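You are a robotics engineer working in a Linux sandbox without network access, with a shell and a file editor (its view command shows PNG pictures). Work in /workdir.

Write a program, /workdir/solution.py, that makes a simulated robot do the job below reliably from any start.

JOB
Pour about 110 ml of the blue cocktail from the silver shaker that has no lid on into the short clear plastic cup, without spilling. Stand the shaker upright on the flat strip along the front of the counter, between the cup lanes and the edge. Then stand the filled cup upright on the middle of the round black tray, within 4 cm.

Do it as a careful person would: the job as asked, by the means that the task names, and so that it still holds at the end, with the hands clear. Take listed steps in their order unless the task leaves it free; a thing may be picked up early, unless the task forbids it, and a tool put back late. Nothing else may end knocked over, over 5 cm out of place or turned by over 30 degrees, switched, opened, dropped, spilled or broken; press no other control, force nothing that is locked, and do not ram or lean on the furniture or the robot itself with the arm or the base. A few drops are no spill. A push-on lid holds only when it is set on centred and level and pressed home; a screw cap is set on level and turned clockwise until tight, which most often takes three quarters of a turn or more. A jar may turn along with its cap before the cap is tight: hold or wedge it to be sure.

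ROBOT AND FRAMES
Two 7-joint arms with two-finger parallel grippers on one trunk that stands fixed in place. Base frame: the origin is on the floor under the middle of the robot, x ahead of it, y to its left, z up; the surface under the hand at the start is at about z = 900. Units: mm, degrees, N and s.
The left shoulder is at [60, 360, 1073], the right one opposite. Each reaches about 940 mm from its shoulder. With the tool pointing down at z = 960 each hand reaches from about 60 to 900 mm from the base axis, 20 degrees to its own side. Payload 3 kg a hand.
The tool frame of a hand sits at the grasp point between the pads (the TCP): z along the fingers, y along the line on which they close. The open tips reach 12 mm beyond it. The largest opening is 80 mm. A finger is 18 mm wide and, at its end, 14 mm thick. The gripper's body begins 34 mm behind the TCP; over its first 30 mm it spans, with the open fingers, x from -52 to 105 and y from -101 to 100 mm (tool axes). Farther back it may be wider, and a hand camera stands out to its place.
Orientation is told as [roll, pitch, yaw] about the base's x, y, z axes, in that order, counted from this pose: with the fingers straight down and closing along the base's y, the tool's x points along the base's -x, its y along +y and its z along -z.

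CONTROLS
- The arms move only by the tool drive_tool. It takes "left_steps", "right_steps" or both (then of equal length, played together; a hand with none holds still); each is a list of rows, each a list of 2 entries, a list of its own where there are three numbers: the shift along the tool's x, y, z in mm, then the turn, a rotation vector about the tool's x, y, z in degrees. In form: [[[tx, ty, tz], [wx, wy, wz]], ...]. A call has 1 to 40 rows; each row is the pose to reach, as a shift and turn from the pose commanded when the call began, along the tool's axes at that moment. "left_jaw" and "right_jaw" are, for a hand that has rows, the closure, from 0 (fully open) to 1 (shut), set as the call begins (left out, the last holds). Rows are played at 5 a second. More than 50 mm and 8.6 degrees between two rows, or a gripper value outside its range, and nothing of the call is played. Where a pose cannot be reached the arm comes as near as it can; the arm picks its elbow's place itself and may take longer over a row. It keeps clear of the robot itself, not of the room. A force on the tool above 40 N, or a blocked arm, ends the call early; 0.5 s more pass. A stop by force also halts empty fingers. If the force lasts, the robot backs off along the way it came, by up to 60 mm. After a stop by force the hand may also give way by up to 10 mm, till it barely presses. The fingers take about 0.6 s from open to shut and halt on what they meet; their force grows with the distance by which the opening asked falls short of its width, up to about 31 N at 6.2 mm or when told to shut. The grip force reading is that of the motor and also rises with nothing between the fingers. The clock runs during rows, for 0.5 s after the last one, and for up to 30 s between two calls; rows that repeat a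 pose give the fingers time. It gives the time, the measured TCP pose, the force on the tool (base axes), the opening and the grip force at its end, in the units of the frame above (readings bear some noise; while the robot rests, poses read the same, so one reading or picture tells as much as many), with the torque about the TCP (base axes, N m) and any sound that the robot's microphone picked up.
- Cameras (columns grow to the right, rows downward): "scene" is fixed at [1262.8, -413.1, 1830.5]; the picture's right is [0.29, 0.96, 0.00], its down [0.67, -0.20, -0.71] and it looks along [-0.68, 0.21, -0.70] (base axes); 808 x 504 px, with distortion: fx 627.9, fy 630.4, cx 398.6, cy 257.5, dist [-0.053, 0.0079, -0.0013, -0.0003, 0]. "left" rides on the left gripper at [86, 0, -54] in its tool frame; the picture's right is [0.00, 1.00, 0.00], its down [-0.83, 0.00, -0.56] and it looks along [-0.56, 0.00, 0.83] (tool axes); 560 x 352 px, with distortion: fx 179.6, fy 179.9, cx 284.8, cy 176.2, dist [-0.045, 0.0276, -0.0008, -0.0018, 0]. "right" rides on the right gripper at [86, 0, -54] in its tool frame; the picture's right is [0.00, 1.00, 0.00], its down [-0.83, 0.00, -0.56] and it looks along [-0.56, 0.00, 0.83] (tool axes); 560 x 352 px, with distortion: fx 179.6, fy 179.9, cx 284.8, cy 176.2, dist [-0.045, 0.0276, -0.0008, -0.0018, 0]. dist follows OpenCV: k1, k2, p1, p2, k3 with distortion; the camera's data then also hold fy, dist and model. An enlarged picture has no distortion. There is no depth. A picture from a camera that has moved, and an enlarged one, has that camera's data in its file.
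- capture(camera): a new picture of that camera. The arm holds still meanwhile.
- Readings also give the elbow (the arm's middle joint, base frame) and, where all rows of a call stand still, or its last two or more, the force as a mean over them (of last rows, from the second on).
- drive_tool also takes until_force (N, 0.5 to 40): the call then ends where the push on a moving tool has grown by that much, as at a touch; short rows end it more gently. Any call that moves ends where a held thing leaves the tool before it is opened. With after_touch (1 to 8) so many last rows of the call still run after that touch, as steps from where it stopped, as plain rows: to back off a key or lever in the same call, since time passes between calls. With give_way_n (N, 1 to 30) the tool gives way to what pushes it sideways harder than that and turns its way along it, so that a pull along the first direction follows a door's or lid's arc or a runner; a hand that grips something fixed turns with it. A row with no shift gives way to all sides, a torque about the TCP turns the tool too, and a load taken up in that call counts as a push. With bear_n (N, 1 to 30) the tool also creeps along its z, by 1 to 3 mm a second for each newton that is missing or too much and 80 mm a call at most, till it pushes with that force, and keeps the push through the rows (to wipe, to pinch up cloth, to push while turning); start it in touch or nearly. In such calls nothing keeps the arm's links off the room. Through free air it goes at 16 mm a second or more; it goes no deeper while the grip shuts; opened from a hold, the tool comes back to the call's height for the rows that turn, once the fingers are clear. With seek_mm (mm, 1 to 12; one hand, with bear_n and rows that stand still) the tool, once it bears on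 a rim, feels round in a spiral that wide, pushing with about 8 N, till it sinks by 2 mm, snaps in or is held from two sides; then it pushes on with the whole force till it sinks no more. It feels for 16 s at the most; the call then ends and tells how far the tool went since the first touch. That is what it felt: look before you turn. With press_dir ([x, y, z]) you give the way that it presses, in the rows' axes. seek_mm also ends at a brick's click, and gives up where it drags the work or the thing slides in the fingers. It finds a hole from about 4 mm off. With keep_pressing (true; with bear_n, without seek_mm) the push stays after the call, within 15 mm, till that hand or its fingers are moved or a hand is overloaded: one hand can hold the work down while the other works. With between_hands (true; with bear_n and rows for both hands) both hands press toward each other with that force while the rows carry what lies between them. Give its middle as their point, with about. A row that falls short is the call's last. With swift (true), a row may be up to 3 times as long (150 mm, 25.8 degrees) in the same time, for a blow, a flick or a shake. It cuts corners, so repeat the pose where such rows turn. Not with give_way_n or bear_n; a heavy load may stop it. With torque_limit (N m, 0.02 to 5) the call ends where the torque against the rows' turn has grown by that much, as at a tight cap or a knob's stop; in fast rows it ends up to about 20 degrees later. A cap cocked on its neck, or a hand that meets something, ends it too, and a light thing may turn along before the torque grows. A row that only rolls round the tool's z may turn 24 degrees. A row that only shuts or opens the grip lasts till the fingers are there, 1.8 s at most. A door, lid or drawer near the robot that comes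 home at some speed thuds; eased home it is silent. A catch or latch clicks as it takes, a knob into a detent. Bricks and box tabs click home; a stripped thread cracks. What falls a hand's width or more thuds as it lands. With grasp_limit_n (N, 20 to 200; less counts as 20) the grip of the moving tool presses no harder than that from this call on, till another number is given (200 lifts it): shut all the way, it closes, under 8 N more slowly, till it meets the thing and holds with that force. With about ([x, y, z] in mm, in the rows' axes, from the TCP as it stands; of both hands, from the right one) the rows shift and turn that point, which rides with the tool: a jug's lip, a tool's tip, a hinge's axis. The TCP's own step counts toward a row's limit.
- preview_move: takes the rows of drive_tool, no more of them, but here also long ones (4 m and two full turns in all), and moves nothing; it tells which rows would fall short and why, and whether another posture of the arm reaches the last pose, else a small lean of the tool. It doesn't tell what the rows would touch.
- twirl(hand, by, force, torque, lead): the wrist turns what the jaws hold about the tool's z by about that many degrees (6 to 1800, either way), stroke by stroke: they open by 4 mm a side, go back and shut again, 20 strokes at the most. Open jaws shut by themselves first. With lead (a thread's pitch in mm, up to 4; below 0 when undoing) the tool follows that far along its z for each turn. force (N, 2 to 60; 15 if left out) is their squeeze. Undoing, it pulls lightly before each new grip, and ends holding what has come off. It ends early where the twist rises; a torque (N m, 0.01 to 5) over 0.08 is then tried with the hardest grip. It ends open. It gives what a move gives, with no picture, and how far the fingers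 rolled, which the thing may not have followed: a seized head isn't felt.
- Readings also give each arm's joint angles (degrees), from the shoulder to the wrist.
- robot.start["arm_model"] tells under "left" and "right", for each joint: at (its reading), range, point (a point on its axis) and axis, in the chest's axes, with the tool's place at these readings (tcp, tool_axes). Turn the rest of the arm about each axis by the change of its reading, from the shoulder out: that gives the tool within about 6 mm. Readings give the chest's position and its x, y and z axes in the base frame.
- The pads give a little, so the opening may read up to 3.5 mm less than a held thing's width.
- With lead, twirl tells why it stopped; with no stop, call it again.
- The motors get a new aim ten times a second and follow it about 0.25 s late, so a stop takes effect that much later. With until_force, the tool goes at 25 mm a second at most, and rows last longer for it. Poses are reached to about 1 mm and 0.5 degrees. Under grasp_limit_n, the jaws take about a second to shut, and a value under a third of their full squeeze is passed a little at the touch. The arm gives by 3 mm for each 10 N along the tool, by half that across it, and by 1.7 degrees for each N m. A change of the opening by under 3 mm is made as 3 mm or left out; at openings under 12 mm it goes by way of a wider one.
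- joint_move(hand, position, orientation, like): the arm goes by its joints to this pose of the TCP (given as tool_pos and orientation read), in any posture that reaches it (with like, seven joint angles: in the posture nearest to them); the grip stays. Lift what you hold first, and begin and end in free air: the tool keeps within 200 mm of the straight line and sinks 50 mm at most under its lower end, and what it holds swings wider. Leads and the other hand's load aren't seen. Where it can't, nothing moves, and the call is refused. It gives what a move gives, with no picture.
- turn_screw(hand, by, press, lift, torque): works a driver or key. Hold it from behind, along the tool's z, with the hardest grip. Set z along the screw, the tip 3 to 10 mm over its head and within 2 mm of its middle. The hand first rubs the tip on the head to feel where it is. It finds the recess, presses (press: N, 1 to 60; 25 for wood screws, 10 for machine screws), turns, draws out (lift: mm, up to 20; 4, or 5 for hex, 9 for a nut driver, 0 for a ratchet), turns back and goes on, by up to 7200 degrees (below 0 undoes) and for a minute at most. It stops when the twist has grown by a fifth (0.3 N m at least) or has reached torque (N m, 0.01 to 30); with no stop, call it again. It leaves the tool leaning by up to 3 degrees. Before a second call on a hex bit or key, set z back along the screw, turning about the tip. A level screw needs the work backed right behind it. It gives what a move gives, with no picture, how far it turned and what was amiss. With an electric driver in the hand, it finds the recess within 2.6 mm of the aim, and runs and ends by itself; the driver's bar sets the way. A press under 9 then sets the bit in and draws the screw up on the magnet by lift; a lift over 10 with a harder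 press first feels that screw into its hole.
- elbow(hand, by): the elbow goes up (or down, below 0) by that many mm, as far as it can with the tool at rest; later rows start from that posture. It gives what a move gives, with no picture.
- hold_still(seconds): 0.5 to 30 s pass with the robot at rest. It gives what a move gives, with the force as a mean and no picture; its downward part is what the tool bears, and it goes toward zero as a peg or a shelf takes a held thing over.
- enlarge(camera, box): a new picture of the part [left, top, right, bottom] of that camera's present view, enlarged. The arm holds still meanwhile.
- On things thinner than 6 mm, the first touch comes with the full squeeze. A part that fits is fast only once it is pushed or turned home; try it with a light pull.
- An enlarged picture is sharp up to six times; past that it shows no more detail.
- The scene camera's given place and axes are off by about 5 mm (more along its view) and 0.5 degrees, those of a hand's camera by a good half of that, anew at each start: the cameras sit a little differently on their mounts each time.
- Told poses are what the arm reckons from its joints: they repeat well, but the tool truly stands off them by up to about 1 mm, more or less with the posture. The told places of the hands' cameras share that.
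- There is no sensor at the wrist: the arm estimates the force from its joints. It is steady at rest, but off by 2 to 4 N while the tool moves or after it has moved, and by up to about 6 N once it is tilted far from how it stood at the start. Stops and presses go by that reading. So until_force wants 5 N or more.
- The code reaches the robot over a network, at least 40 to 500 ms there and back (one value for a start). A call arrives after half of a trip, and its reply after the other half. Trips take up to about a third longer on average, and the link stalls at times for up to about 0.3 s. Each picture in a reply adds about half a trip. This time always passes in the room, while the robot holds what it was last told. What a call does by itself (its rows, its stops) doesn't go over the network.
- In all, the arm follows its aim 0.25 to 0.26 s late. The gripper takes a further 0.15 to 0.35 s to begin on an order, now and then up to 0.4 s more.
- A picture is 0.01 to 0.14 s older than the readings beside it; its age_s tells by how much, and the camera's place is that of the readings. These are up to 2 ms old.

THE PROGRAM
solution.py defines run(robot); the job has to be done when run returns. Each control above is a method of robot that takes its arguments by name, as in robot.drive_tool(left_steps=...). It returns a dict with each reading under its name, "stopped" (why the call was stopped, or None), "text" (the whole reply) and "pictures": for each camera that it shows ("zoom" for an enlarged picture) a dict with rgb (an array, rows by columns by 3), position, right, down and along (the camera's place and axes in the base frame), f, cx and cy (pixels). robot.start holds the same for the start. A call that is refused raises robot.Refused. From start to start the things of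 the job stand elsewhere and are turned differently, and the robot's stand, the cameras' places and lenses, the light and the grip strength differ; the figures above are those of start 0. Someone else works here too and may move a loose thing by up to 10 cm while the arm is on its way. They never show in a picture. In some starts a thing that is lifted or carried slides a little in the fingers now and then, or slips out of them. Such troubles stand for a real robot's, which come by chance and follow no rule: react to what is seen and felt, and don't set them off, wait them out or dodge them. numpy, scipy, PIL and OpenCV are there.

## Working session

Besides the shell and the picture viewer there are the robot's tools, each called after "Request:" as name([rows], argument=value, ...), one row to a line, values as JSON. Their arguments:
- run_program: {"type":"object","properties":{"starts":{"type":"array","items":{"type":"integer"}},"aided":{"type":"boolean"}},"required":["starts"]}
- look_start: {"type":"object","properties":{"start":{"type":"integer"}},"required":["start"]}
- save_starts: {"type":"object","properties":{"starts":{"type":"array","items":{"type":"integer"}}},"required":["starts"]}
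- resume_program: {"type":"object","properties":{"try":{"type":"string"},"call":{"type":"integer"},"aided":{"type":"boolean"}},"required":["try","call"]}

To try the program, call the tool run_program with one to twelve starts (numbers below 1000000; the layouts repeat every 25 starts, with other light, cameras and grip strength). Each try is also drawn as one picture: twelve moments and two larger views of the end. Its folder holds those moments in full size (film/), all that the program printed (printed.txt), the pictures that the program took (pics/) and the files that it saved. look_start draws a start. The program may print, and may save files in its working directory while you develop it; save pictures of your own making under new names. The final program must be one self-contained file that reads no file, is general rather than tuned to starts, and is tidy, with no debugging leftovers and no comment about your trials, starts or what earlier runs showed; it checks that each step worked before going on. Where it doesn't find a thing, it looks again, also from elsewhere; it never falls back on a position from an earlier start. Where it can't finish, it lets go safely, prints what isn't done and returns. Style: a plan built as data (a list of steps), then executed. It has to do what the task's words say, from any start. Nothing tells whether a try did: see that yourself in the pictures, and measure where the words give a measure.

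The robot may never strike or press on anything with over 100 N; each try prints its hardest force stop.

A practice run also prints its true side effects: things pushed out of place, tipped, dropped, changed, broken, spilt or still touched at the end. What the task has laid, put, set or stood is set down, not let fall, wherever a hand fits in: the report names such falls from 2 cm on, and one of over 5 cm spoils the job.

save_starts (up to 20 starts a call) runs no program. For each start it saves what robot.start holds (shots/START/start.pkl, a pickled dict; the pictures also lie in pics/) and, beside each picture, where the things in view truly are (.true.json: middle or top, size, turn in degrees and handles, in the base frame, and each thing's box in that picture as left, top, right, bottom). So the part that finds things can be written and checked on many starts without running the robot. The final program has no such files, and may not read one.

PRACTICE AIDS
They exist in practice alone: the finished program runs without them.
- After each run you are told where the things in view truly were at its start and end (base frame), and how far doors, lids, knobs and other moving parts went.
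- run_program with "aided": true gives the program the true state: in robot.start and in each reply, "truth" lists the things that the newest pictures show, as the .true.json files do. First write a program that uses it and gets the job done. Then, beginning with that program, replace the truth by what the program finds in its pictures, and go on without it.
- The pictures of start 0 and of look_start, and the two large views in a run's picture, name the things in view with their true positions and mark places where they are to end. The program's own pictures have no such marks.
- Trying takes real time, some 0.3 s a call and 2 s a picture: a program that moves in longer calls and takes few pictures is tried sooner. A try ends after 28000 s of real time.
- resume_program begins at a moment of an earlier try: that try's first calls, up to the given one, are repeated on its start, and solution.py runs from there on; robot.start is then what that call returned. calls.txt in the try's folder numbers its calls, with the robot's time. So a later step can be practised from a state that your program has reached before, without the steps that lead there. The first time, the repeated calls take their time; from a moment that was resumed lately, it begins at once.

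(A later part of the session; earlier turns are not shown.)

```bash
cd /workdir; cat > summ.py <<'E'
import json,pickle,numpy as np,cv2
for i in range(40):
    s=pickle.load(open(f'shots/{i}/start.pkl','rb'))
    T={}
    for c in ['scene','left','right']:
        for t in json.load(open(f'shots/{i}/pics/000_{c}.true.json'))['things']: T[t['name']]=t
    print(i, s['left_tool_pos'], s['right_tool_pos'], s['pictures']['scene']['position'], s['chest position'])
    for n,t in T.items():
        print('    ',n,{k:v for k,v in t.items() if k not in('name','box')})
ims=[cv2.resize(cv2.imread(f'shots/{i}/pics/000_scene.png'),None,fx=.6,fy=.6,interpolation=cv2.INTER_AREA) for i in range(24)]
print([i.shape for i in ims])
for k in range(2):
    cv2.imwrite(f'pics/m{k}.png',np.vstack([np.hstack(ims[k*12+r*3:k*12+r*3+3]) for r in range(4)]))
E
python3 summ.py
```

```text
0 [623.2, 186.4, 1264.7] [510.9, -171.7, 1253.0] [1262.8 -413.1 1830.5] [-0.0, 0.1, 1073.1]
     cocktail shaker {'centre': [402.0, 38.0, 983.0], 'size': [84.0, 82.0, 165.0], 'yaw': 32.0, 'tilt': 0, 'foot_top_z': [900.0, 1065.0]}
     plastic cup {'centre': [833.0, -24.0, 933.0], 'size': [82.0, 80.0, 75.0], 'yaw': -90.0, 'tilt': 0, 'foot_top_z': [895.0, 970.0]}
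     counter front strip {'top': [310.0, 350.0, 900.0], 'size': [1900.0, 240.0], 'yaw': -90.0}
     round tray {'centre': [425.0, -402.0, 912.0], 'size': [350.0, 350.0, 24.0], 'yaw': 134.0, 'tilt': 0, 'foot_top_z': [900.0, 924.0]}
     fourth cup carrier {'centre': [820.0, 210.0, 886.0], 'moves': 'slides', 'axis': [-1.0, -0.05, 0.0], 'now': 0.0, 'shut_open': [0.0, 319.0]}
1 [534.9, 270.6, 1229.0] [518.4, -223.5, 1269.8] [ 972.1 -670.2 1748.3] [0.0, 0.0, 1073.0]
     cocktail shaker {'centre': [388.0, 80.0, 983.0], 'size': [84.0, 82.0, 165.0], 'yaw': 35.0, 'tilt': 0, 'foot_top_z': [900.0, 1065.0]}
     plastic cup {'centre': [833.0, -24.0, 933.0], 'size': [82.0, 80.0, 75.0], 'yaw': -90.0, 'tilt': 0, 'foot_top_z': [895.0, 970.0]}
     counter front strip {'top': [310.0, 350.0, 900.0], 'size': [1900.0, 240.0], 'yaw': -90.0}
     round tray {'centre': [374.0, -241.0, 912.0], 'size': [350.0, 350.0, 24.0], 'yaw': 11.0, 'tilt': 0, 'foot_top_z': [900.0, 924.0]}
     fourth cup carrier {'centre': [820.0, 210.0, 886.0], 'moves': 'slides', 'axis': [-1.0, -0.05, 0.0], 'now': 0.0, 'shut_open': [0.0, 319.0]}
2 [572.2, 170.8, 1257.7] [448.5, -185.4, 1286.7] [ 969.7 -915.3 1668.6] [-0.0, -0.1, 1072.9]
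     cocktail shaker {'centre': [259.0, 37.0, 983.0], 'size': [84.0, 82.0, 165.0], 'yaw': -154.0, 'tilt': 0, 'foot_top_z': [900.0, 1065.0]}
     plastic cup {'centre': [833.0, -74.0, 933.0], 'size': [82.0, 80.0, 75.0], 'yaw': -90.0, 'tilt': 0, 'foot_top_z': [895.0, 970.0]}
     counter front strip {'top': [310.0, 300.0, 900.0], 'size': [1900.0, 240.0], 'yaw': -90.0}
     round tray {'centre': [358.0, -408.0, 912.0], 'size': [350.0, 350.0, 24.0], 'yaw': 38.0, 'tilt': 0, 'foot_top_z': [900.0, 924.0]}
     fourth cup carrier {'centre': [820.0, 160.0, 886.0], 'moves': 'slides', 'axis': [-1.0, -0.05, 0.0], 'now': 0.0, 'shut_open': [0.0, 319.0]}
3 [507.7, 86.0, 1251.2] [429.7, -292.5, 1215.0] [ 191.9  469.3 1945.2] [0.0, 0.1, 1072.9]
     cocktail shaker {'centre': [399.0, -44.0, 983.0], 'size': [84.0, 82.0, 165.0], 'yaw': -117.0, 'tilt': 0, 'foot_top_z': [900.0, 1065.0]}
     plastic cup {'centre': [833.0, -123.0, 933.0], 'size': [82.0, 80.0, 75.0], 'yaw': -90.0, 'tilt': 0, 'foot_top_z': [895.0, 970.0]}
     counter front strip {'top': [310.0, 250.0, 900.0], 'size': [1900.0, 240.0], 'yaw': -90.0}
     round tray {'centre': [416.0, -480.0, 912.0], 'size': [350.0, 350.0, 24.0], 'yaw': -75.0, 'tilt': 0, 'foot_top_z': [900.0, 924.0]}
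4 [508.9, 109.1, 1298.7] [503.8, -293.2, 1215.8] [1252.5  163.7 1756.7] [0.0, 0.0, 1073.1]
     cocktail shaker {'centre': [266.0, -6.0, 983.0], 'size': [84.0, 82.0, 165.0], 'yaw': -164.0, 'tilt': 0, 'foot_top_z': [900.0, 1065.0]}
     plastic cup {'centre': [833.0, -123.0, 933.0], 'size': [82.0, 80.0, 75.0], 'yaw': -90.0, 'tilt': 0, 'foot_top_z': [895.0, 970.0]}
     counter front strip {'top': [310.0, 250.0, 900.0], 'size': [1900.0, 240.0], 'yaw': -90.0}
     round tray {'centre': [352.0, -486.0, 912.0], 'size': [350.0, 350.0, 24.0], 'yaw': -110.0, 'tilt': 0, 'foot_top_z': [900.0, 924.0]}
5 [531.2, 144.6, 1206.3] [575.5, -294.0, 1303.7] [1211.   387.  1731.7] [-0.1, -0.0, 1072.9]
     cocktail shaker {'centre': [382.0, -11.0, 983.0], 'size': [84.0, 82.0, 165.0], 'yaw': 129.0, 'tilt': 0, 'foot_top_z': [900.0, 1065.0]}
     plastic cup {'centre': [883.0, -124.0, 933.0], 'size': [82.0, 80.0, 75.0], 'yaw': -90.0, 'tilt': 0, 'foot_top_z': [895.0, 970.0]}
     counter front strip {'top': [360.0, 250.0, 900.0], 'size': [1900.0, 240.0], 'yaw': -90.0}
     round tray {'centre': [417.0, -452.0, 912.0], 'size': [350.0, 350.0, 24.0], 'yaw': -145.0, 'tilt': 0, 'foot_top_z': [900.0, 924.0]}
6 [463.5, 144.1, 1304.2] [461.4, -362.2, 1234.4] [1177.7  305.3 1835.8] [-0.1, 0.0, 1072.8]
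     cocktail shaker {'centre': [472.0, -73.0, 983.0], 'size': [84.0, 82.0, 165.0], 'yaw': -162.0, 'tilt': 0, 'foot_top_z': [900.0, 1065.0]}
     plastic cup {'centre': [883.0, -123.0, 933.0], 'size': [82.0, 80.0, 75.0], 'yaw': -90.0, 'tilt': 0, 'foot_top_z': [895.0, 970.0]}
     counter front strip {'top': [360.0, 250.0, 900.0], 'size': [1900.0, 240.0], 'yaw': -90.0}
     round tray {'centre': [459.0, -453.0, 912.0], 'size': [350.0, 350.0, 24.0], 'yaw': 128.0, 'tilt': 0, 'foot_top_z': [900.0, 924.0]}
7 [554.1, 177.3, 1240.1] [507.2, -301.6, 1260.7] [1031.  -865.  1781.8] [-0.1, -0.0, 1073.0]
     cocktail shaker {'centre': [411.0, -28.0, 983.0], 'size': [84.0, 82.0, 165.0], 'yaw': -105.0, 'tilt': 0, 'foot_top_z': [900.0, 1065.0]}
     plastic cup {'centre': [833.0, -123.0, 933.0], 'size': [82.0, 80.0, 75.0], 'yaw': -90.0, 'tilt': 0, 'foot_top_z': [895.0, 970.0]}
     counter front strip {'top': [310.0, 250.0, 900.0], 'size': [1900.0, 240.0], 'yaw': -90.0}
     round tray {'centre': [402.0, -461.0, 912.0], 'size': [350.0, 350.0, 24.0], 'yaw': 148.0, 'tilt': 0, 'foot_top_z': [900.0, 924.0]}
     fourth cup carrier {'centre': [820.0, 110.0, 886.0], 'moves': 'slides', 'axis': [-1.0, -0.05, 0.0], 'now': 0.0, 'shut_open': [0.0, 319.0]}
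8 [612.3, 183.1, 1230.3] [563.7, -312.5, 1209.1] [1290.7 -433.5 1758.3] [-0.0, 0.1, 1073.0]
     cocktail shaker {'centre': [346.0, -40.0, 983.0], 'size': [84.0, 82.0, 165.0], 'yaw': 144.0, 'tilt': 0, 'foot_top_z': [900.0, 1065.0]}
     plastic cup {'centre': [833.0, -74.0, 933.0], 'size': [82.0, 80.0, 75.0], 'yaw': -90.0, 'tilt': 0, 'foot_top_z': [895.0, 970.0]}
     counter front strip {'top': [310.0, 300.0, 900.0], 'size': [1900.0, 240.0], 'yaw': -90.0}
     round tray {'centre': [394.0, -401.0, 912.0], 'size': [350.0, 350.0, 24.0], 'yaw': -69.0, 'tilt': 0, 'foot_top_z': [900.0, 924.0]}
     fourth cup carrier {'centre': [820.0, 160.0, 886.0], 'moves': 'slides', 'axis': [-1.0, -0.05, 0.0], 'now': 0.0, 'shut_open': [0.0, 319.0]}
     sixth cup carrier {'centre': [875.0, -305.0, 886.0], 'moves': 'slides', 'axis': [-0.99, -0.11, 0.0], 'now': 0.0, 'shut_open': [0.0, 377.0]}
9 [637.6, 213.6, 1216.8] [580.6, -303.7, 1200.7] [1130.5 -693.6 1902.6] [0.0, -0.1, 1073.1]
     cocktail shaker {'centre': [292.0, 84.0, 983.0], 'size': [84.0, 82.0, 165.0], 'yaw': -115.0, 'tilt': 0, 'foot_top_z': [900.0, 1065.0]}
     plastic cup {'centre': [833.0, -23.0, 933.0], 'size': [82.0, 80.0, 75.0], 'yaw': -90.0, 'tilt': 0, 'foot_top_z': [895.0, 970.0]}
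     counter front strip {'top': [310.0, 350.0, 900.0], 'size': [1900.0, 240.0], 'yaw': -90.0}
     round tray {'centre': [376.0, -541.0, 912.0], 'size': [350.0, 350.0, 24.0], 'yaw': 111.0, 'tilt': 0, 'foot_top_z': [900.0, 924.0]}
     fourth cup carrier {'centre': [820.0, 210.0, 886.0], 'moves': 'slides', 'axis': [-1.0, -0.05, 0.0], 'now': 0.0, 'shut_open': [0.0, 319.0]}
     sixth cup carrier {'centre': [876.0, -255.0, 886.0], 'moves': 'slides', 'axis': [-0.99, -0.11, 0.0], 'now': 0.0, 'shut_open': [0.0, 377.0]}
     third cup carrier {'centre': [818.0, 442.0, 886.0], 'moves': 'slides', 'axis': [-1.0, -0.02, 0.0], 'now': 0.0, 'shut_open': [0.0, 318.0]}
10 [498.6, 141.6, 1296.8] [480.0, -208.9, 1231.9] [1000.5 -615.2 1916. ] [-0.1, 0.1, 1072.9]
     cocktail shaker {'centre': [436.0, -20.0, 983.0], 'size': [84.0, 82.0, 165.0], 'yaw': 30.0, 'tilt': 0, 'foot_top_z': [900.0, 1065.0]}
     plastic cup {'centre': [833.0, -74.0, 933.0], 'size': [82.0, 80.0, 75.0], 'yaw': -90.0, 'tilt': 0, 'foot_top_z': [895.0, 970.0]}
     counter front strip {'top': [310.0, 300.0, 900.0], 'size': [1900.0, 240.0], 'yaw': -90.0}
     round tray {'centre': [341.0, -427.0, 912.0], 'size': [350.0, 350.0, 24.0], 'yaw': -92.0, 'tilt': 0, 'foot_top_z': [900.0, 924.0]}
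11 [463.4, 144.0, 1307.8] [516.9, -278.4, 1293.5] [ 997.5  456.7 1847.5] [0.0, 0.1, 1073.1]
     cocktail shaker {'centre': [311.0, 11.0, 983.0], 'size': [84.0, 82.0, 165.0], 'yaw': 34.0, 'tilt': 0, 'foot_top_z': [900.0, 1065.0]}
     plastic cup {'centre': [833.0, -73.0, 933.0], 'size': [82.0, 80.0, 75.0], 'yaw': -90.0, 'tilt': 0, 'foot_top_z': [895.0, 970.0]}
     counter front strip {'top': [310.0, 300.0, 900.0], 'size': [1900.0, 240.0], 'yaw': -90.0}
     round tray {'centre': [405.0, -402.0, 912.0], 'size': [350.0, 350.0, 24.0], 'yaw': 54.0, 'tilt': 0, 'foot_top_z': [900.0, 924.0]}
12 [614.2, 229.8, 1264.4] [538.3, -365.5, 1309.5] [ 317.9  473.7 2003.2] [0.0, -0.1, 1072.7]
     cocktail shaker {'centre': [289.0, -43.0, 983.0], 'size': [84.0, 82.0, 165.0], 'yaw': 97.0, 'tilt': 0, 'foot_top_z': [900.0, 1065.0]}
     plastic cup {'centre': [833.0, -74.0, 933.0], 'size': [82.0, 80.0, 75.0], 'yaw': -90.0, 'tilt': 0, 'foot_top_z': [895.0, 970.0]}
     counter front strip {'top': [310.0, 300.0, 900.0], 'size': [1900.0, 240.0], 'yaw': -90.0}
     round tray {'centre': [386.0, -451.0, 912.0], 'size': [350.0, 350.0, 24.0], 'yaw': 123.0, 'tilt': 0, 'foot_top_z': [900.0, 924.0]}
     fourth cup carrier {'centre': [820.0, 160.0, 886.0], 'moves': 'slides', 'axis': [-1.0, -0.05, 0.0], 'now': 0.0, 'shut_open': [0.0, 319.0]}
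13 [545.3, 173.5, 1278.8] [471.2, -309.0, 1293.1] [ 1274.  -1122.6  1827.2] [-0.1, 0.0, 1073.1]
     cocktail shaker {'centre': [390.0, 20.0, 983.0], 'size': [84.0, 82.0, 165.0], 'yaw': 174.0, 'tilt': 0, 'foot_top_z': [900.0, 1065.0]}
     plastic cup {'centre': [833.0, -74.0, 933.0], 'size': [82.0, 80.0, 75.0], 'yaw': -90.0, 'tilt': 0, 'foot_top_z': [895.0, 970.0]}
     counter front strip {'top': [310.0, 300.0, 900.0], 'size': [1900.0, 240.0], 'yaw': -90.0}
     round tray {'centre': [394.0, -415.0, 912.0], 'size': [350.0, 350.0, 24.0], 'yaw': -40.0, 'tilt': 0, 'foot_top_z': [900.0, 924.0]}
14 [632.3, 279.2, 1247.8] [479.9, -239.5, 1276.4] [1151.8 -497.9 1865.9] [0.0, -0.1, 1072.9]
     cocktail shaker {'centre': [403.0, 54.0, 983.0], 'size': [84.0, 82.0, 165.0], 'yaw': -55.0, 'tilt': 0, 'foot_top_z': [900.0, 1065.0]}
     plastic cup {'centre': [833.0, -24.0, 933.0], 'size': [82.0, 80.0, 75.0], 'yaw': -90.0, 'tilt': 0, 'foot_top_z': [895.0, 970.0]}
     counter front strip {'top': [310.0, 350.0, 900.0], 'size': [1900.0, 240.0], 'yaw': -90.0}
     round tray {'centre': [375.0, -357.0, 912.0], 'size': [350.0, 350.0, 24.0], 'yaw': -41.0, 'tilt': 0, 'foot_top_z': [900.0, 924.0]}
     fourth cup carrier {'centre': [820.0, 210.0, 886.0], 'moves': 'slides', 'axis': [-1.0, -0.05, 0.0], 'now': 0.0, 'shut_open': [0.0, 319.0]}
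     third cup carrier {'centre': [819.0, 441.0, 886.0], 'moves': 'slides', 'axis': [-1.0, -0.02, 0.0], 'now': 0.0, 'shut_open': [0.0, 318.0]}
15 [620.9, 200.1, 1216.3] [557.3, -204.2, 1279.4] [1325.2 -128.3 1727.7] [-0.1, 0.1, 1073.0]
     cocktail shaker {'centre': [245.0, 64.0, 983.0], 'size': [84.0, 82.0, 165.0], 'yaw': 114.0, 'tilt': 0, 'foot_top_z': [900.0, 1065.0]}
     plastic cup {'centre': [833.0, -24.0, 933.0], 'size': [82.0, 80.0, 75.0], 'yaw': -90.0, 'tilt': 0, 'foot_top_z': [895.0, 970.0]}
     counter front strip {'top': [310.0, 350.0, 900.0], 'size': [1900.0, 240.0], 'yaw': -90.0}
     round tray {'centre': [404.0, -398.0, 912.0], 'size': [350.0, 350.0, 24.0], 'yaw': 57.0, 'tilt': 0, 'foot_top_z': [900.0, 924.0]}
     fourth cup carrier {'centre': [820.0, 210.0, 886.0], 'moves': 'slides', 'axis': [-1.0, -0.05, 0.0], 'now': 0.0, 'shut_open': [0.0, 319.0]}
16 [642.7, 234.0, 1245.3] [590.6, -328.4, 1218.9] [1354.2 -520.2 1632.9] [0.1, -0.0, 1073.0]
     cocktail shaker {'centre': [360.0, 8.0, 983.0], 'size': [84.0, 82.0, 165.0], 'yaw': -72.0, 'tilt': 0, 'foot_top_z': [900.0, 1065.0]}
     plastic cup {'centre': [833.0, -74.0, 933.0], 'size': [82.0, 80.0, 75.0], 'yaw': -90.0, 'tilt': 0, 'foot_top_z': [895.0, 970.0]}
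     counter front strip {'top': [310.0, 300.0, 900.0], 'size': [1900.0, 240.0], 'yaw': -90.0}
     round tray {'centre': [412.0, -413.0, 912.0], 'size': [350.0, 350.0, 24.0], 'yaw': -64.0, 'tilt': 0, 'foot_top_z': [900.0, 924.0]}
     fourth cup carrier {'centre': [820.0, 160.0, 886.0], 'moves': 'slides', 'axis': [-1.0, -0.05, 0.0], 'now': 0.0, 'shut_open': [0.0, 319.0]}
     third cup carrier {'centre': [819.0, 391.0, 886.0], 'moves': 'slides', 'axis': [-1.0, -0.02, 0.0], 'now': 0.0, 'shut_open': [0.0, 318.0]}
     sixth cup carrier {'centre': [875.0, -305.0, 886.0], 'moves': 'slides', 'axis': [-0.99, -0.11, 0.0], 'now': 0.0, 'shut_open': [0.0, 377.0]}
17 [567.6, 160.2, 1290.9] [553.0, -290.2, 1241.4] [ 687.7  648.5 2256.3] [-0.1, -0.1, 1073.2]
     cocktail shaker {'centre': [251.0, 55.0, 983.0], 'size': [84.0, 82.0, 165.0], 'yaw': -150.0, 'tilt': 0, 'foot_top_z': [900.0, 1065.0]}
     plastic cup {'centre': [833.0, -73.0, 933.0], 'size': [82.0, 80.0, 75.0], 'yaw': -90.0, 'tilt': 0, 'foot_top_z': [895.0, 970.0]}
     counter front strip {'top': [310.0, 300.0, 900.0], 'size': [1900.0, 240.0], 'yaw': -90.0}
     round tray {'centre': [395.0, -405.0, 912.0], 'size': [350.0, 350.0, 24.0], 'yaw': 75.0, 'tilt': 0, 'foot_top_z': [900.0, 924.0]}
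18 [608.6, 134.4, 1222.1] [455.0, -249.0, 1258.9] [1131.4 -505.2 1816.2] [0.1, -0.0, 1073.1]
     cocktail shaker {'centre': [291.0, -7.0, 983.0], 'size': [84.0, 82.0, 165.0], 'yaw': 83.0, 'tilt': 0, 'foot_top_z': [900.0, 1065.0]}
     plastic cup {'centre': [833.0, -124.0, 933.0], 'size': [82.0, 80.0, 75.0], 'yaw': -90.0, 'tilt': 0, 'foot_top_z': [895.0, 970.0]}
     counter front strip {'top': [310.0, 250.0, 900.0], 'size': [1900.0, 240.0], 'yaw': -90.0}
     round tray {'centre': [336.0, -367.0, 912.0], 'size': [350.0, 350.0, 24.0], 'yaw': -170.0, 'tilt': 0, 'foot_top_z': [900.0, 924.0]}
     fourth cup carrier {'centre': [820.0, 110.0, 886.0], 'moves': 'slides', 'axis': [-1.0, -0.05, 0.0], 'now': 0.0, 'shut_open': [0.0, 319.0]}
     third cup carrier {'centre': [819.0, 341.0, 886.0], 'moves': 'slides', 'axis': [-1.0, -0.02, 0.0], 'now': 0.0, 'shut_open': [0.0, 318.0]}
19 [639.1, 271.3, 1212.9] [634.4, -285.4, 1264.9] [ 578.2  545.4 1936.7] [-0.0, 0.0, 1073.1]
     cocktail shaker {'centre': [399.0, 66.0, 983.0], 'size': [84.0, 82.0, 165.0], 'yaw': -9.0, 'tilt': 0, 'foot_top_z': [900.0, 1065.0]}
     plastic cup {'centre': [833.0, -74.0, 933.0], 'size': [82.0, 80.0, 75.0], 'yaw': -90.0, 'tilt': 0, 'foot_top_z': [895.0, 970.0]}
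     counter front strip {'top': [310.0, 300.0, 900.0], 'size': [1900.0, 240.0], 'yaw': -90.0}
     round tray {'centre': [406.0, -399.0, 912.0], 'size': [350.0, 350.0, 24.0], 'yaw': 153.0, 'tilt': 0, 'foot_top_z': [900.0, 924.0]}
     fourth cup carrier {'centre': [820.0, 160.0, 886.0], 'moves': 'slides', 'axis': [-1.0, -0.05, 0.0], 'now': 0.0, 'shut_open': [0.0, 319.0]}
     third cup carrier {'centre': [819.0, 391.0, 886.0], 'moves': 'slides', 'axis': [-1.0, -0.02, 0.0], 'now': 0.0, 'shut_open': [0.0, 318.0]}
     sixth cup carrier {'centre': [875.0, -305.0, 886.0], 'moves': 'slides', 'axis': [-0.99, -0.11, 0.0], 'now': 0.0, 'shut_open': [0.0, 377.0]}
20 [584.7, 152.3, 1251.8] [518.5, -290.1, 1200.6] [1673.4 -457.3 1966.2] [-0.1, 0.1, 1073.0]
     cocktail shaker {'centre': [345.0, 40.0, 983.0], 'size': [84.0, 82.0, 165.0], 'yaw': 151.0, 'tilt': 0, 'foot_top_z': [900.0, 1065.0]}
     plastic cup {'centre': [833.0, -74.0, 933.0], 'size': [82.0, 80.0, 75.0], 'yaw': -90.0, 'tilt': 0, 'foot_top_z': [895.0, 970.0]}
     counter front strip {'top': [310.0, 300.0, 900.0], 'size': [1900.0, 240.0], 'yaw': -90.0}
     round tray {'centre': [397.0, -582.0, 912.0], 'size': [350.0, 350.0, 24.0], 'yaw': -5.0, 'tilt': 0, 'foot_top_z': [900.0, 924.0]}
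     fourth cup carrier {'centre': [820.0, 160.0, 886.0], 'moves': 'slides', 'axis': [-1.0, -0.05, 0.0], 'now': 0.0, 'shut_open': [0.0, 319.0]}
21 [585.0, 144.0, 1298.4] [494.3, -264.0, 1249.4] [ 311.4 -821.2 1916.4] [-0.1, 0.2, 1072.8]
     cocktail shaker {'centre': [347.0, -22.0, 983.0], 'size': [84.0, 82.0, 165.0], 'yaw': 78.0, 'tilt': 0, 'foot_top_z': [900.0, 1065.0]}
     plastic cup {'centre': [833.0, -74.0, 933.0], 'size': [82.0, 80.0, 75.0], 'yaw': -90.0, 'tilt': 0, 'foot_top_z': [895.0, 970.0]}
     counter front strip {'top': [310.0, 300.0, 900.0], 'size': [1900.0, 240.0], 'yaw': -90.0}
     round tray {'centre': [405.0, -400.0, 912.0], 'size': [350.0, 350.0, 24.0], 'yaw': -82.0, 'tilt': 0, 'foot_top_z': [900.0, 924.0]}
22 [468.2, 127.0, 1266.0] [476.7, -260.5, 1252.3] [1272.8 -562.5 1711.8] [-0.1, -0.0, 1073.1]
     cocktail shaker {'centre': [350.0, -4.0, 983.0], 'size': [84.0, 82.0, 165.0], 'yaw': 169.0, 'tilt': 0, 'foot_top_z': [900.0, 1065.0]}
     plastic cup {'centre': [833.0, -74.0, 933.0], 'size': [82.0, 80.0, 75.0], 'yaw': -90.0, 'tilt': 0, 'foot_top_z': [895.0, 970.0]}
     counter front strip {'top': [310.0, 300.0, 900.0], 'size': [1900.0, 240.0], 'yaw': -90.0}
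     round tray {'centre': [393.0, -401.0, 912.0], 'size': [350.0, 350.0, 24.0], 'yaw': 155.0, 'tilt': 0, 'foot_top_z': [900.0, 924.0]}
23 [571.7, 109.8, 1292.5] [478.8, -290.6, 1293.0] [  500.7 -1350.2  1974.3] [-0.0, -0.1, 1073.0]
     cocktail shaker {'centre': [325.0, -42.0, 983.0], 'size': [84.0, 82.0, 165.0], 'yaw': 87.0, 'tilt': 0, 'foot_top_z': [900.0, 1065.0]}
     plastic cup {'centre': [833.0, -124.0, 933.0], 'size': [82.0, 80.0, 75.0], 'yaw': -90.0, 'tilt': 0, 'foot_top_z': [895.0, 970.0]}
     counter front strip {'top': [310.0, 250.0, 900.0], 'size': [1900.0, 240.0], 'yaw': -90.0}
     round tray {'centre': [408.0, -454.0, 912.0], 'size': [350.0, 350.0, 24.0], 'yaw': -118.0, 'tilt': 0, 'foot_top_z': [900.0, 924.0]}
24 [460.9, 149.6, 1278.4] [455.8, -247.3, 1229.2] [ 893.5  639.6 1715.2] [-0.2, 0.1, 1072.9]
     cocktail shaker {'centre': [337.0, -31.0, 983.0], 'size': [84.0, 82.0, 165.0], 'yaw': 100.0, 'tilt': 0, 'foot_top_z': [900.0, 1065.0]}
     plastic cup {'centre': [833.0, -73.0, 933.0], 'size': [82.0, 80.0, 75.0], 'yaw': -90.0, 'tilt': 0, 'foot_top_z': [895.0, 970.0]}
     counter front strip {'top': [310.0, 300.0, 900.0], 'size': [1900.0, 240.0], 'yaw': -90.0}
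     round tray {'centre': [373.0, -294.0, 912.0], 'size': [350.0, 350.0, 24.0], 'yaw': -5.0, 'tilt': 0, 'foot_top_z': [900.0, 924.0]}
25 [561.1, 237.4, 1221.2] [476.2, -232.8, 1203.6] [1211.6 -479.  1856.7] [0.0, -0.1, 1073.1]
     cocktail shaker {'centre': [402.0, 38.0, 983.0], 'size': [84.0, 82.0, 165.0], 'yaw': 32.0, 'tilt': 0, 'foot_top_z': [900.0, 1065.0]}
     plastic cup {'centre': [833.0, -24.0, 933.0], 'size': [82.0, 80.0, 75.0], 'yaw': -90.0, 'tilt': 0, 'foot_top_z': [895.0, 970.0]}
     counter front strip {'top': [310.0, 350.0, 900.0], 'size': [1900.0, 240.0], 'yaw': -90.0}
     round tray {'centre': [425.0, -402.0, 912.0], 'size': [350.0, 350.0, 24.0], 'yaw': 134.0, 'tilt': 0, 'foot_top_z': [900.0, 924.0]}
     fourth cup carrier {'centre': [820.0, 210.0, 886.0], 'moves': 'slides', 'axis': [-1.0, -0.05, 0.0], 'now': 0.0, 'shut_open': [0.0, 319.0]}
26 [492.7, 201.6, 1274.7] [455.4, -166.7, 1299.7] [1201.8  213.9 1775.3] [0.1, 0.0, 1073.0]
     cocktail shaker {'centre': [388.0, 80.0, 983.0], 'size': [84.0, 82.0, 165.0], 'yaw': 35.0, 'tilt': 0, 'foot_top_z': [900.0, 1065.0]}
     plastic cup {'centre': [833.0, -23.0, 933.0], 'size': [82.0, 80.0, 75.0], 'yaw': -90.0, 'tilt': 0, 'foot_top_z': [895.0, 970.0]}
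     counter front strip {'top': [310.0, 350.0, 900.0], 'size': [1900.0, 240.0], 'yaw': -90.0}
     round tray {'centre': [374.0, -241.0, 912.0], 'size': [350.0, 350.0, 24.0], 'yaw': 11.0, 'tilt': 0, 'foot_top_z': [900.0, 924.0]}
27 [520.2, 207.6, 1301.5] [566.2, -250.7, 1211.8] [1290.1  -97.6 1776.9] [-0.1, 0.0, 1072.8]
     cocktail shaker {'centre': [259.0, 37.0, 983.0], 'size': [84.0, 82.0, 165.0], 'yaw': -154.0, 'tilt': 0, 'foot_top_z': [900.0, 1065.0]}
     plastic cup {'centre': [833.0, -74.0, 933.0], 'size': [82.0, 80.0, 75.0], 'yaw': -90.0, 'tilt': 0, 'foot_top_z': [895.0, 970.0]}
     counter front strip {'top': [310.0, 300.0, 900.0], 'size': [1900.0, 240.0], 'yaw': -90.0}
     round tray {'centre': [358.0, -408.0, 912.0], 'size': [350.0, 350.0, 24.0], 'yaw': 38.0, 'tilt': 0, 'foot_top_z': [900.0, 924.0]}
28 [611.8, 137.5, 1238.0] [556.6, -332.2, 1274.5] [1259.4 -478.7 1819.7] [0.1, 0.1, 1073.0]
     cocktail shaker {'centre': [399.0, -44.0, 983.0], 'size': [84.0, 82.0, 165.0], 'yaw': -117.0, 'tilt': 0, 'foot_top_z': [900.0, 1065.0]}
     plastic cup {'centre': [833.0, -123.0, 933.0], 'size': [82.0, 80.0, 75.0], 'yaw': -90.0, 'tilt': 0, 'foot_top_z': [895.0, 970.0]}
     counter front strip {'top': [310.0, 250.0, 900.0], 'size': [1900.0, 240.0], 'yaw': -90.0}
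     round tray {'centre': [416.0, -480.0, 912.0], 'size': [350.0, 350.0, 24.0], 'yaw': -75.0, 'tilt': 0, 'foot_top_z': [900.0, 924.0]}
     fourth cup carrier {'centre': [820.0, 110.0, 886.0], 'moves': 'slides', 'axis': [-1.0, -0.05, 0.0], 'now': 0.0, 'shut_open': [0.0, 319.0]}
29 [477.6, 87.0, 1266.6] [467.6, -307.6, 1254.4] [1082.5 -520.2 1940.7] [-0.0, -0.1, 1073.0]
     cocktail shaker {'centre': [266.0, -6.0, 983.0], 'size': [84.0, 82.0, 165.0], 'yaw': -164.0, 'tilt': 0, 'foot_top_z': [900.0, 1065.0]}
     plastic cup {'centre': [833.0, -123.0, 933.0], 'size': [82.0, 80.0, 75.0], 'yaw': -90.0, 'tilt': 0, 'foot_top_z': [895.0, 970.0]}
     counter front strip {'top': [310.0, 250.0, 900.0], 'size': [1900.0, 240.0], 'yaw': -90.0}
     round tray {'centre': [352.0, -486.0, 912.0], 'size': [350.0, 350.0, 24.0], 'yaw': -110.0, 'tilt': 0, 'foot_top_z': [900.0, 924.0]}
30 [554.9, 196.7, 1280.2] [568.9, -390.4, 1297.0] [ 361.4  683.  2250.9] [0.1, -0.0, 1073.1]
     cocktail shaker {'centre': [382.0, -11.0, 983.0], 'size': [84.0, 82.0, 165.0], 'yaw': 129.0, 'tilt': 0, 'foot_top_z': [900.0, 1065.0]}
     plastic cup {'centre': [883.0, -123.0, 933.0], 'size': [82.0, 80.0, 75.0], 'yaw': -90.0, 'tilt': 0, 'foot_top_z': [895.0, 970.0]}
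     counter front strip {'top': [360.0, 250.0, 900.0], 'size': [1900.0, 240.0], 'yaw': -90.0}
     round tray {'centre': [417.0, -452.0, 912.0], 'size': [350.0, 350.0, 24.0], 'yaw': -145.0, 'tilt': 0, 'foot_top_z': [900.0, 924.0]}
31 [568.4, 143.2, 1298.0] [608.4, -322.6, 1272.2] [1050.  -946.8 1712. ] [0.1, -0.0, 1073.1]
     cocktail shaker {'centre': [472.0, -73.0, 983.0], 'size': [84.0, 82.0, 165.0], 'yaw': -162.0, 'tilt': 0, 'foot_top_z': [900.0, 1065.0]}
     plastic cup {'centre': [883.0, -124.0, 933.0], 'size': [82.0, 80.0, 75.0], 'yaw': -90.0, 'tilt': 0, 'foot_top_z': [895.0, 970.0]}
     counter front strip {'top': [360.0, 250.0, 900.0], 'size': [1900.0, 240.0], 'yaw': -90.0}
     round tray {'centre': [459.0, -453.0, 912.0], 'size': [350.0, 350.0, 24.0], 'yaw': 128.0, 'tilt': 0, 'foot_top_z': [900.0, 924.0]}
32 [638.5, 190.4, 1211.7] [544.5, -429.0, 1219.4] [ 861.  -846.1 1909.8] [-0.0, -0.1, 1073.0]
     cocktail shaker {'centre': [411.0, -28.0, 983.0], 'size': [84.0, 82.0, 165.0], 'yaw': -105.0, 'tilt': 0, 'foot_top_z': [900.0, 1065.0]}
     plastic cup {'centre': [833.0, -123.0, 933.0], 'size': [82.0, 80.0, 75.0], 'yaw': -90.0, 'tilt': 0, 'foot_top_z': [895.0, 970.0]}
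     counter front strip {'top': [310.0, 250.0, 900.0], 'size': [1900.0, 240.0], 'yaw': -90.0}
     round tray {'centre': [402.0, -461.0, 912.0], 'size': [350.0, 350.0, 24.0], 'yaw': 148.0, 'tilt': 0, 'foot_top_z': [900.0, 924.0]}
     fourth cup carrier {'centre': [820.0, 110.0, 886.0], 'moves': 'slides', 'axis': [-1.0, -0.05, 0.0], 'now': 0.0, 'shut_open': [0.0, 319.0]}
     third cup carrier {'centre': [818.0, 342.0, 886.0], 'moves': 'slides', 'axis': [-1.0, -0.02, 0.0], 'now': 0.0, 'shut_open': [0.0, 318.0]}
33 [547.1, 148.3, 1307.5] [468.8, -242.8, 1271.4] [1174.4  240.  1844.6] [0.1, 0.1, 1073.1]
     cocktail shaker {'centre': [346.0, -40.0, 983.0], 'size': [84.0, 82.0, 165.0], 'yaw': 144.0, 'tilt': 0, 'foot_top_z': [900.0, 1065.0]}
     plastic cup {'centre': [833.0, -74.0, 933.0], 'size': [82.0, 80.0, 75.0], 'yaw': -90.0, 'tilt': 0, 'foot_top_z': [895.0, 970.0]}
     counter front strip {'top': [310.0, 300.0, 900.0], 'size': [1900.0, 240.0], 'yaw': -90.0}
     round tray {'centre': [394.0, -401.0, 912.0], 'size': [350.0, 350.0, 24.0], 'yaw': -69.0, 'tilt': 0, 'foot_top_z': [900.0, 924.0]}
34 [587.4, 153.3, 1234.4] [484.3, -254.6, 1233.9] [ 360.5  614.3 1933.2] [0.2, 0.1, 1073.0]
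     cocktail shaker {'centre': [292.0, 84.0, 983.0], 'size': [84.0, 82.0, 165.0], 'yaw': -115.0, 'tilt': 0, 'foot_top_z': [900.0, 1065.0]}
     plastic cup {'centre': [833.0, -24.0, 933.0], 'size': [82.0, 80.0, 75.0], 'yaw': -90.0, 'tilt': 0, 'foot_top_z': [895.0, 970.0]}
     counter front strip {'top': [310.0, 350.0, 900.0], 'size': [1900.0, 240.0], 'yaw': -90.0}
     round tray {'centre': [376.0, -541.0, 912.0], 'size': [350.0, 350.0, 24.0], 'yaw': 111.0, 'tilt': 0, 'foot_top_z': [900.0, 924.0]}
     fourth cup carrier {'centre': [820.0, 210.0, 886.0], 'moves': 'slides', 'axis': [-1.0, -0.05, 0.0], 'now': 0.0, 'shut_open': [0.0, 319.0]}
35 [459.1, 156.6, 1288.2] [517.9, -237.7, 1265.0] [1195.4  256.1 1808.7] [0.1, 0.0, 1073.0]
     cocktail shaker {'centre': [436.0, -20.0, 983.0], 'size': [84.0, 82.0, 165.0], 'yaw': 30.0, 'tilt': 0, 'foot_top_z': [900.0, 1065.0]}
     plastic cup {'centre': [833.0, -74.0, 933.0], 'size': [82.0, 80.0, 75.0], 'yaw': -90.0, 'tilt': 0, 'foot_top_z': [895.0, 970.0]}
     counter front strip {'top': [310.0, 300.0, 900.0], 'size': [1900.0, 240.0], 'yaw': -90.0}
     round tray {'centre': [341.0, -427.0, 912.0], 'size': [350.0, 350.0, 24.0], 'yaw': -92.0, 'tilt': 0, 'foot_top_z': [900.0, 924.0]}
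36 [465.9, 134.4, 1293.2] [510.5, -250.4, 1289.1] [ 226.2  680.7 2264. ] [-0.1, -0.1, 1073.0]
     cocktail shaker {'centre': [311.0, 11.0, 983.0], 'size': [84.0, 82.0, 165.0], 'yaw': 34.0, 'tilt': 0, 'foot_top_z': [900.0, 1065.0]}
     plastic cup {'centre': [833.0, -74.0, 933.0], 'size': [82.0, 80.0, 75.0], 'yaw': -90.0, 'tilt': 0, 'foot_top_z': [895.0, 970.0]}
     counter front strip {'top': [310.0, 300.0, 900.0], 'size': [1900.0, 240.0], 'yaw': -90.0}
     round tray {'centre': [405.0, -402.0, 912.0], 'size': [350.0, 350.0, 24.0], 'yaw': 54.0, 'tilt': 0, 'foot_top_z': [900.0, 924.0]}
37 [522.0, 133.9, 1209.9] [569.0, -321.1, 1295.2] [ 482.2  468.7 2017.7] [-0.0, 0.0, 1073.0]
     cocktail shaker {'centre': [289.0, -43.0, 983.0], 'size': [84.0, 82.0, 165.0], 'yaw': 97.0, 'tilt': 0, 'foot_top_z': [900.0, 1065.0]}
     plastic cup {'centre': [833.0, -73.0, 933.0], 'size': [82.0, 80.0, 75.0], 'yaw': -90.0, 'tilt': 0, 'foot_top_z': [895.0, 970.0]}
     counter front strip {'top': [310.0, 300.0, 900.0], 'size': [1900.0, 240.0], 'yaw': -90.0}
     round tray {'centre': [386.0, -451.0, 912.0], 'size': [350.0, 350.0, 24.0], 'yaw': 123.0, 'tilt': 0, 'foot_top_z': [900.0, 924.0]}
     fourth cup carrier {'centre': [820.0, 160.0, 886.0], 'moves': 'slides', 'axis': [-1.0, -0.05, 0.0], 'now': 0.0, 'shut_open': [0.0, 319.0]}
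38 [483.4, 175.0, 1257.9] [514.0, -307.7, 1213.8] [  75.3  674.1 2227.8] [0.1, -0.1, 1073.1]
     cocktail shaker {'centre': [390.0, 20.0, 983.0], 'size': [84.0, 82.0, 165.0], 'yaw': 174.0, 'tilt': 0, 'foot_top_z': [900.0, 1065.0]}
     plastic cup {'centre': [833.0, -73.0, 933.0], 'size': [82.0, 80.0, 75.0], 'yaw': -90.0, 'tilt': 0, 'foot_top_z': [895.0, 970.0]}
     counter front strip {'top': [310.0, 300.0, 900.0], 'size': [1900.0, 240.0], 'yaw': -90.0}
     round tray {'centre': [394.0, -415.0, 912.0], 'size': [350.0, 350.0, 24.0], 'yaw': -40.0, 'tilt': 0, 'foot_top_z': [900.0, 924.0]}
39 [521.6, 263.0, 1271.0] [550.5, -275.1, 1246.5] [1050.6 -778.4 1747.5] [-0.1, 0.1, 1073.1]
     cocktail shaker {'centre': [403.0, 54.0, 983.0], 'size': [84.0, 82.0, 165.0], 'yaw': -55.0, 'tilt': 0, 'foot_top_z': [900.0, 1065.0]}
     plastic cup {'centre': [833.0, -23.0, 933.0], 'size': [82.0, 80.0, 75.0], 'yaw': -90.0, 'tilt': 0, 'foot_top_z': [895.0, 970.0]}
     counter front strip {'top': [310.0, 350.0, 900.0], 'size': [1900.0, 240.0], 'yaw': -90.0}
     round tray {'centre': [375.0, -357.0, 912.0], 'size': [350.0, 350.0, 24.0], 'yaw': -41.0, 'tilt': 0, 'foot_top_z': [900.0, 924.0]}
[(302, 485, 3), (302, 485, 3), (302, 485, 3), (302, 485, 3), (302, 485, 3), (302, 485, 3), (302, 485, 3), (302, 485, 3), (302, 485, 3), (302, 485, 3), (302, 485, 3), (302, 485, 3), (302, 485, 3), (302, 485, 3), (302, 485, 3), (302, 485, 3), (302, 485, 3), (302, 485, 3), (302, 485, 3), (302, 485, 3), (302, 485, 3), (302, 485, 3), (302, 485, 3), (302, 485, 3)]
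```

View /workdir/pics/m0.png

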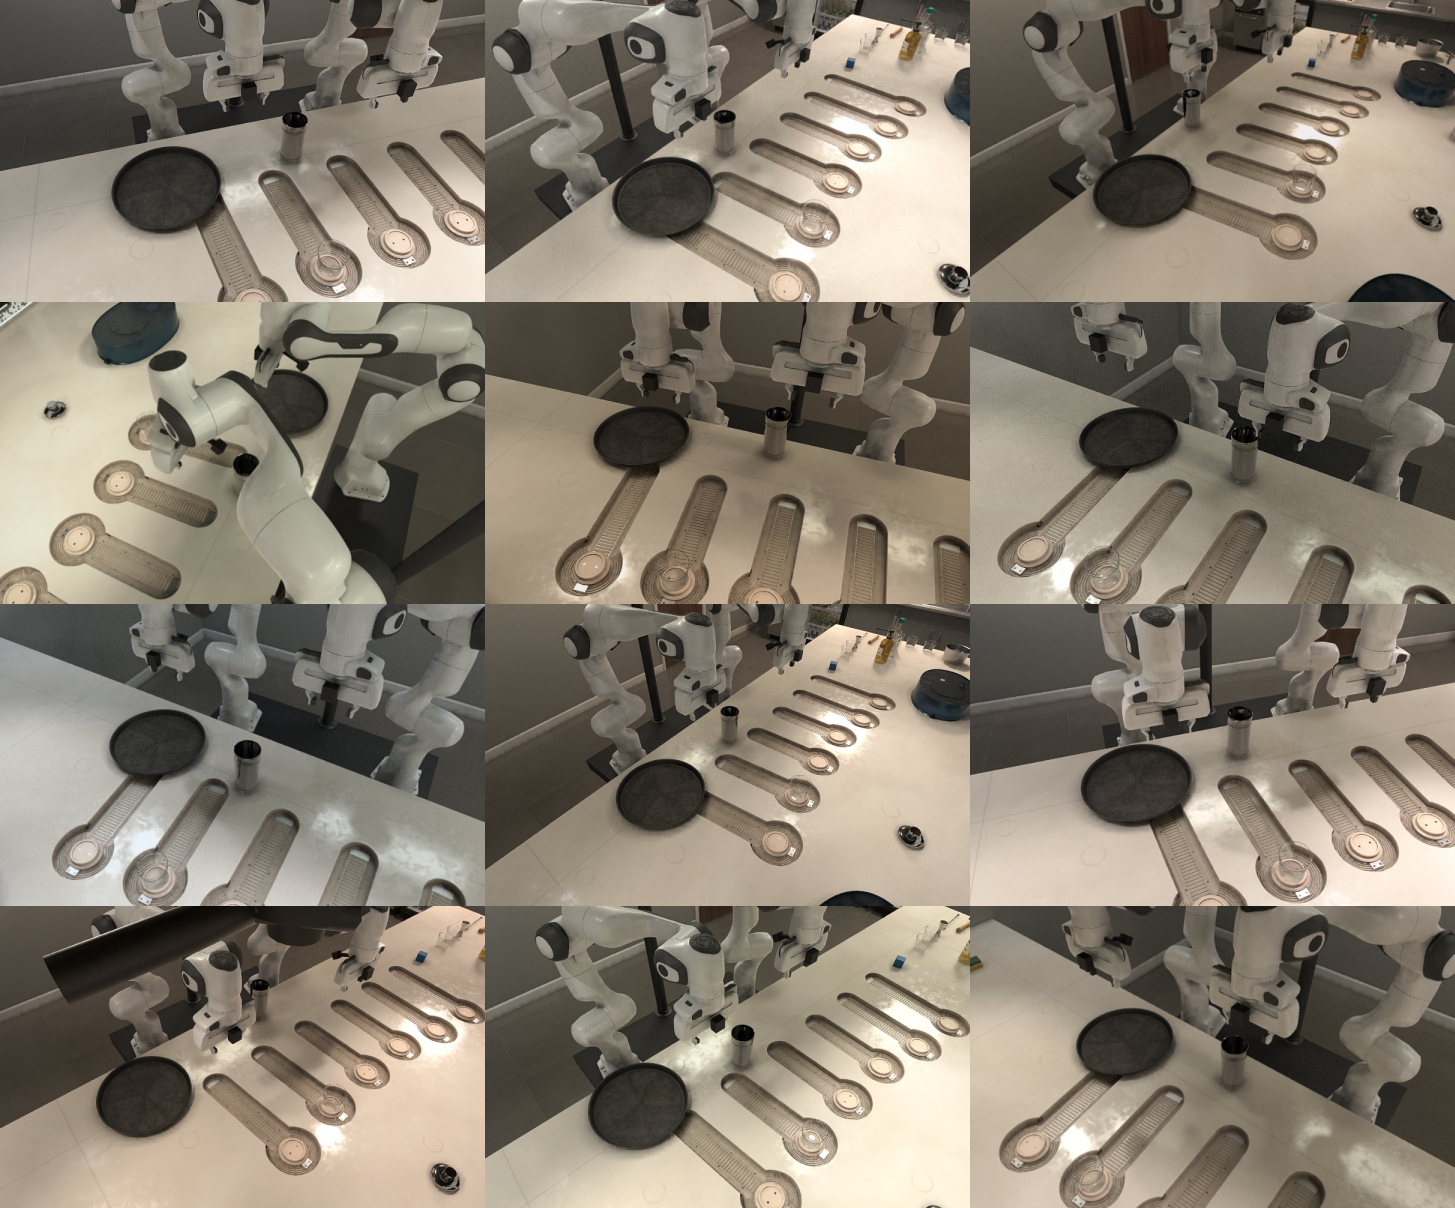

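View /workdir/pics/m1.png

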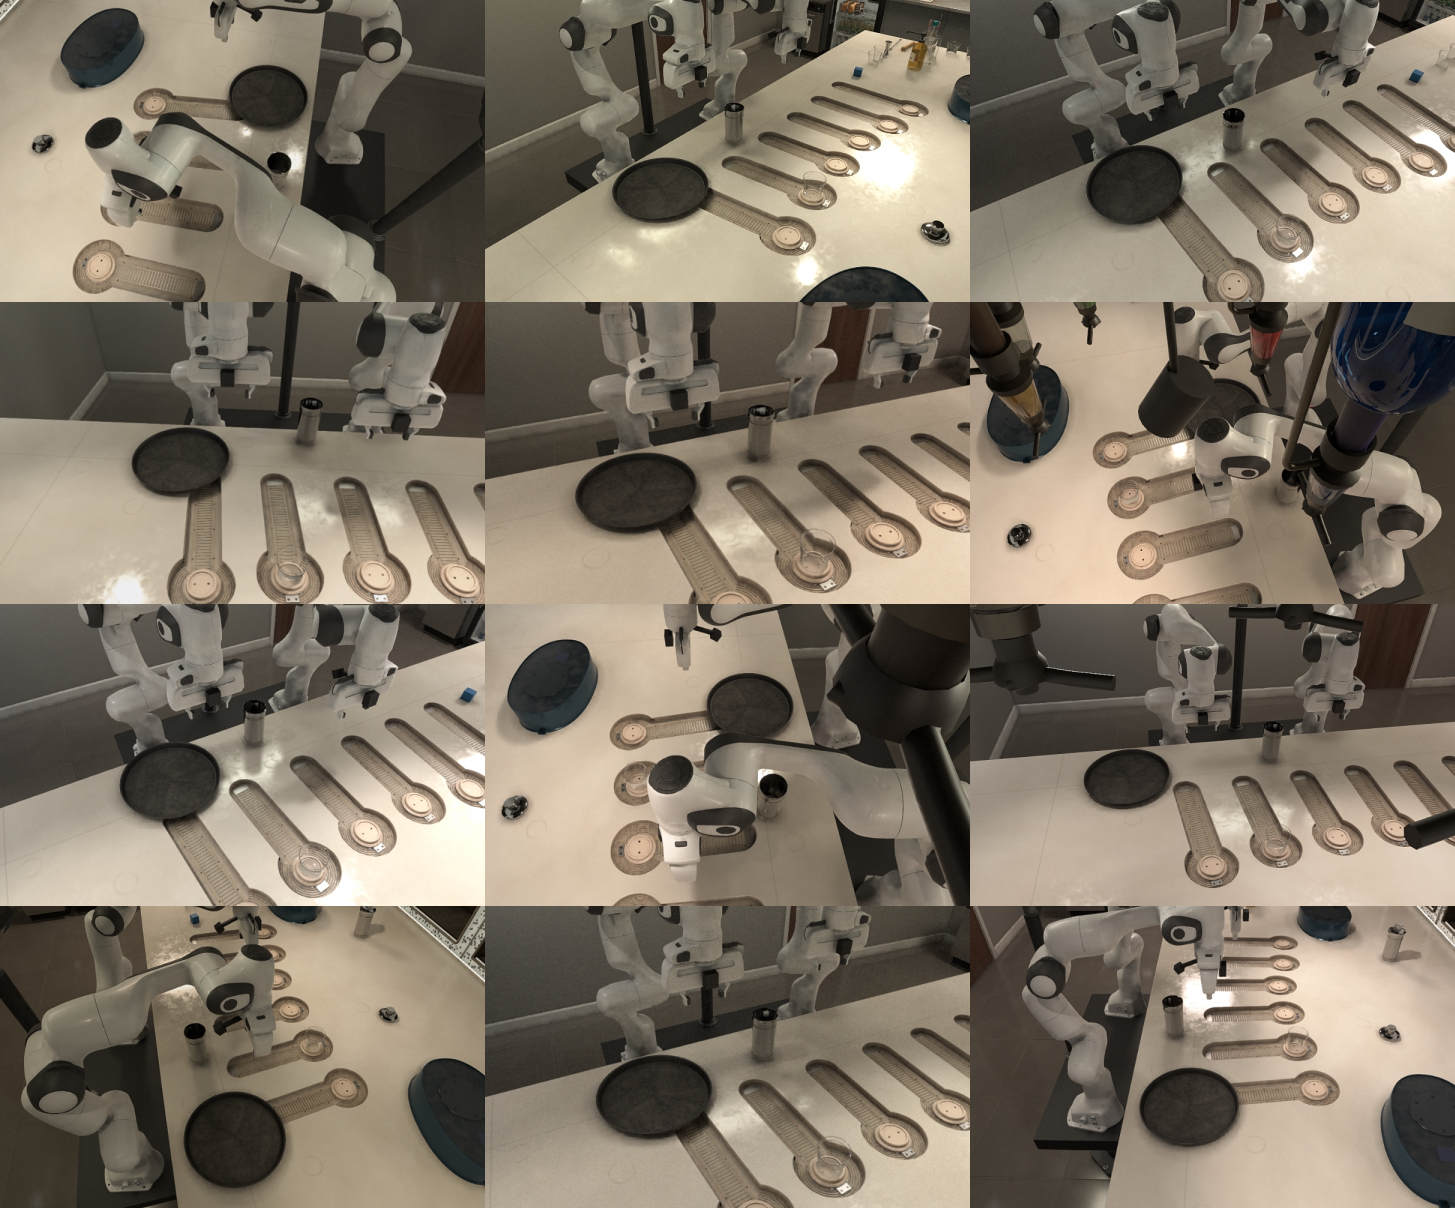

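```bash
cd /workdir; cat > solution.py <<'E'
import numpy as np, cv2, pickle
def proj(p,X):
    d=np.array(X,float)-p['position']
    z=d@p['along']
    return p['cx']+p['f']*(d@p['right'])/z, p['cy']+p['f']*(d@p['down'])/z
def run(robot):
    s=robot.start
    p=s['pictures']['scene']
    print(s['truth'])
    for t in s['truth'] if isinstance(s['truth'],list) else []:
        if t['name'] in('cocktail shaker','plastic cup'):
            u,v=proj(p,t['centre'])
            r=robot.enlarge(camera='scene',box=[int(u-80),int(v-50),int(u+80),int(v+50)])
            print(r['text']); print({k:(v if k!='rgb' else v.shape) for k,v in r['pictures']['zoom'].items()})
    r=robot.preview_move(left_steps=[[[0,0,0],[0,90,0]]])
    print(r)
    r=robot.drive_tool(left_steps=[[[0,0,-10],[0,0,0]]])
    print(r['text'], r.keys(), r['pictures'].keys())
    r=robot.hold_still(seconds=1)
    print(r['text'], r.keys())
    print([a for a in dir(robot)])
E
```

```text
(no output)
```

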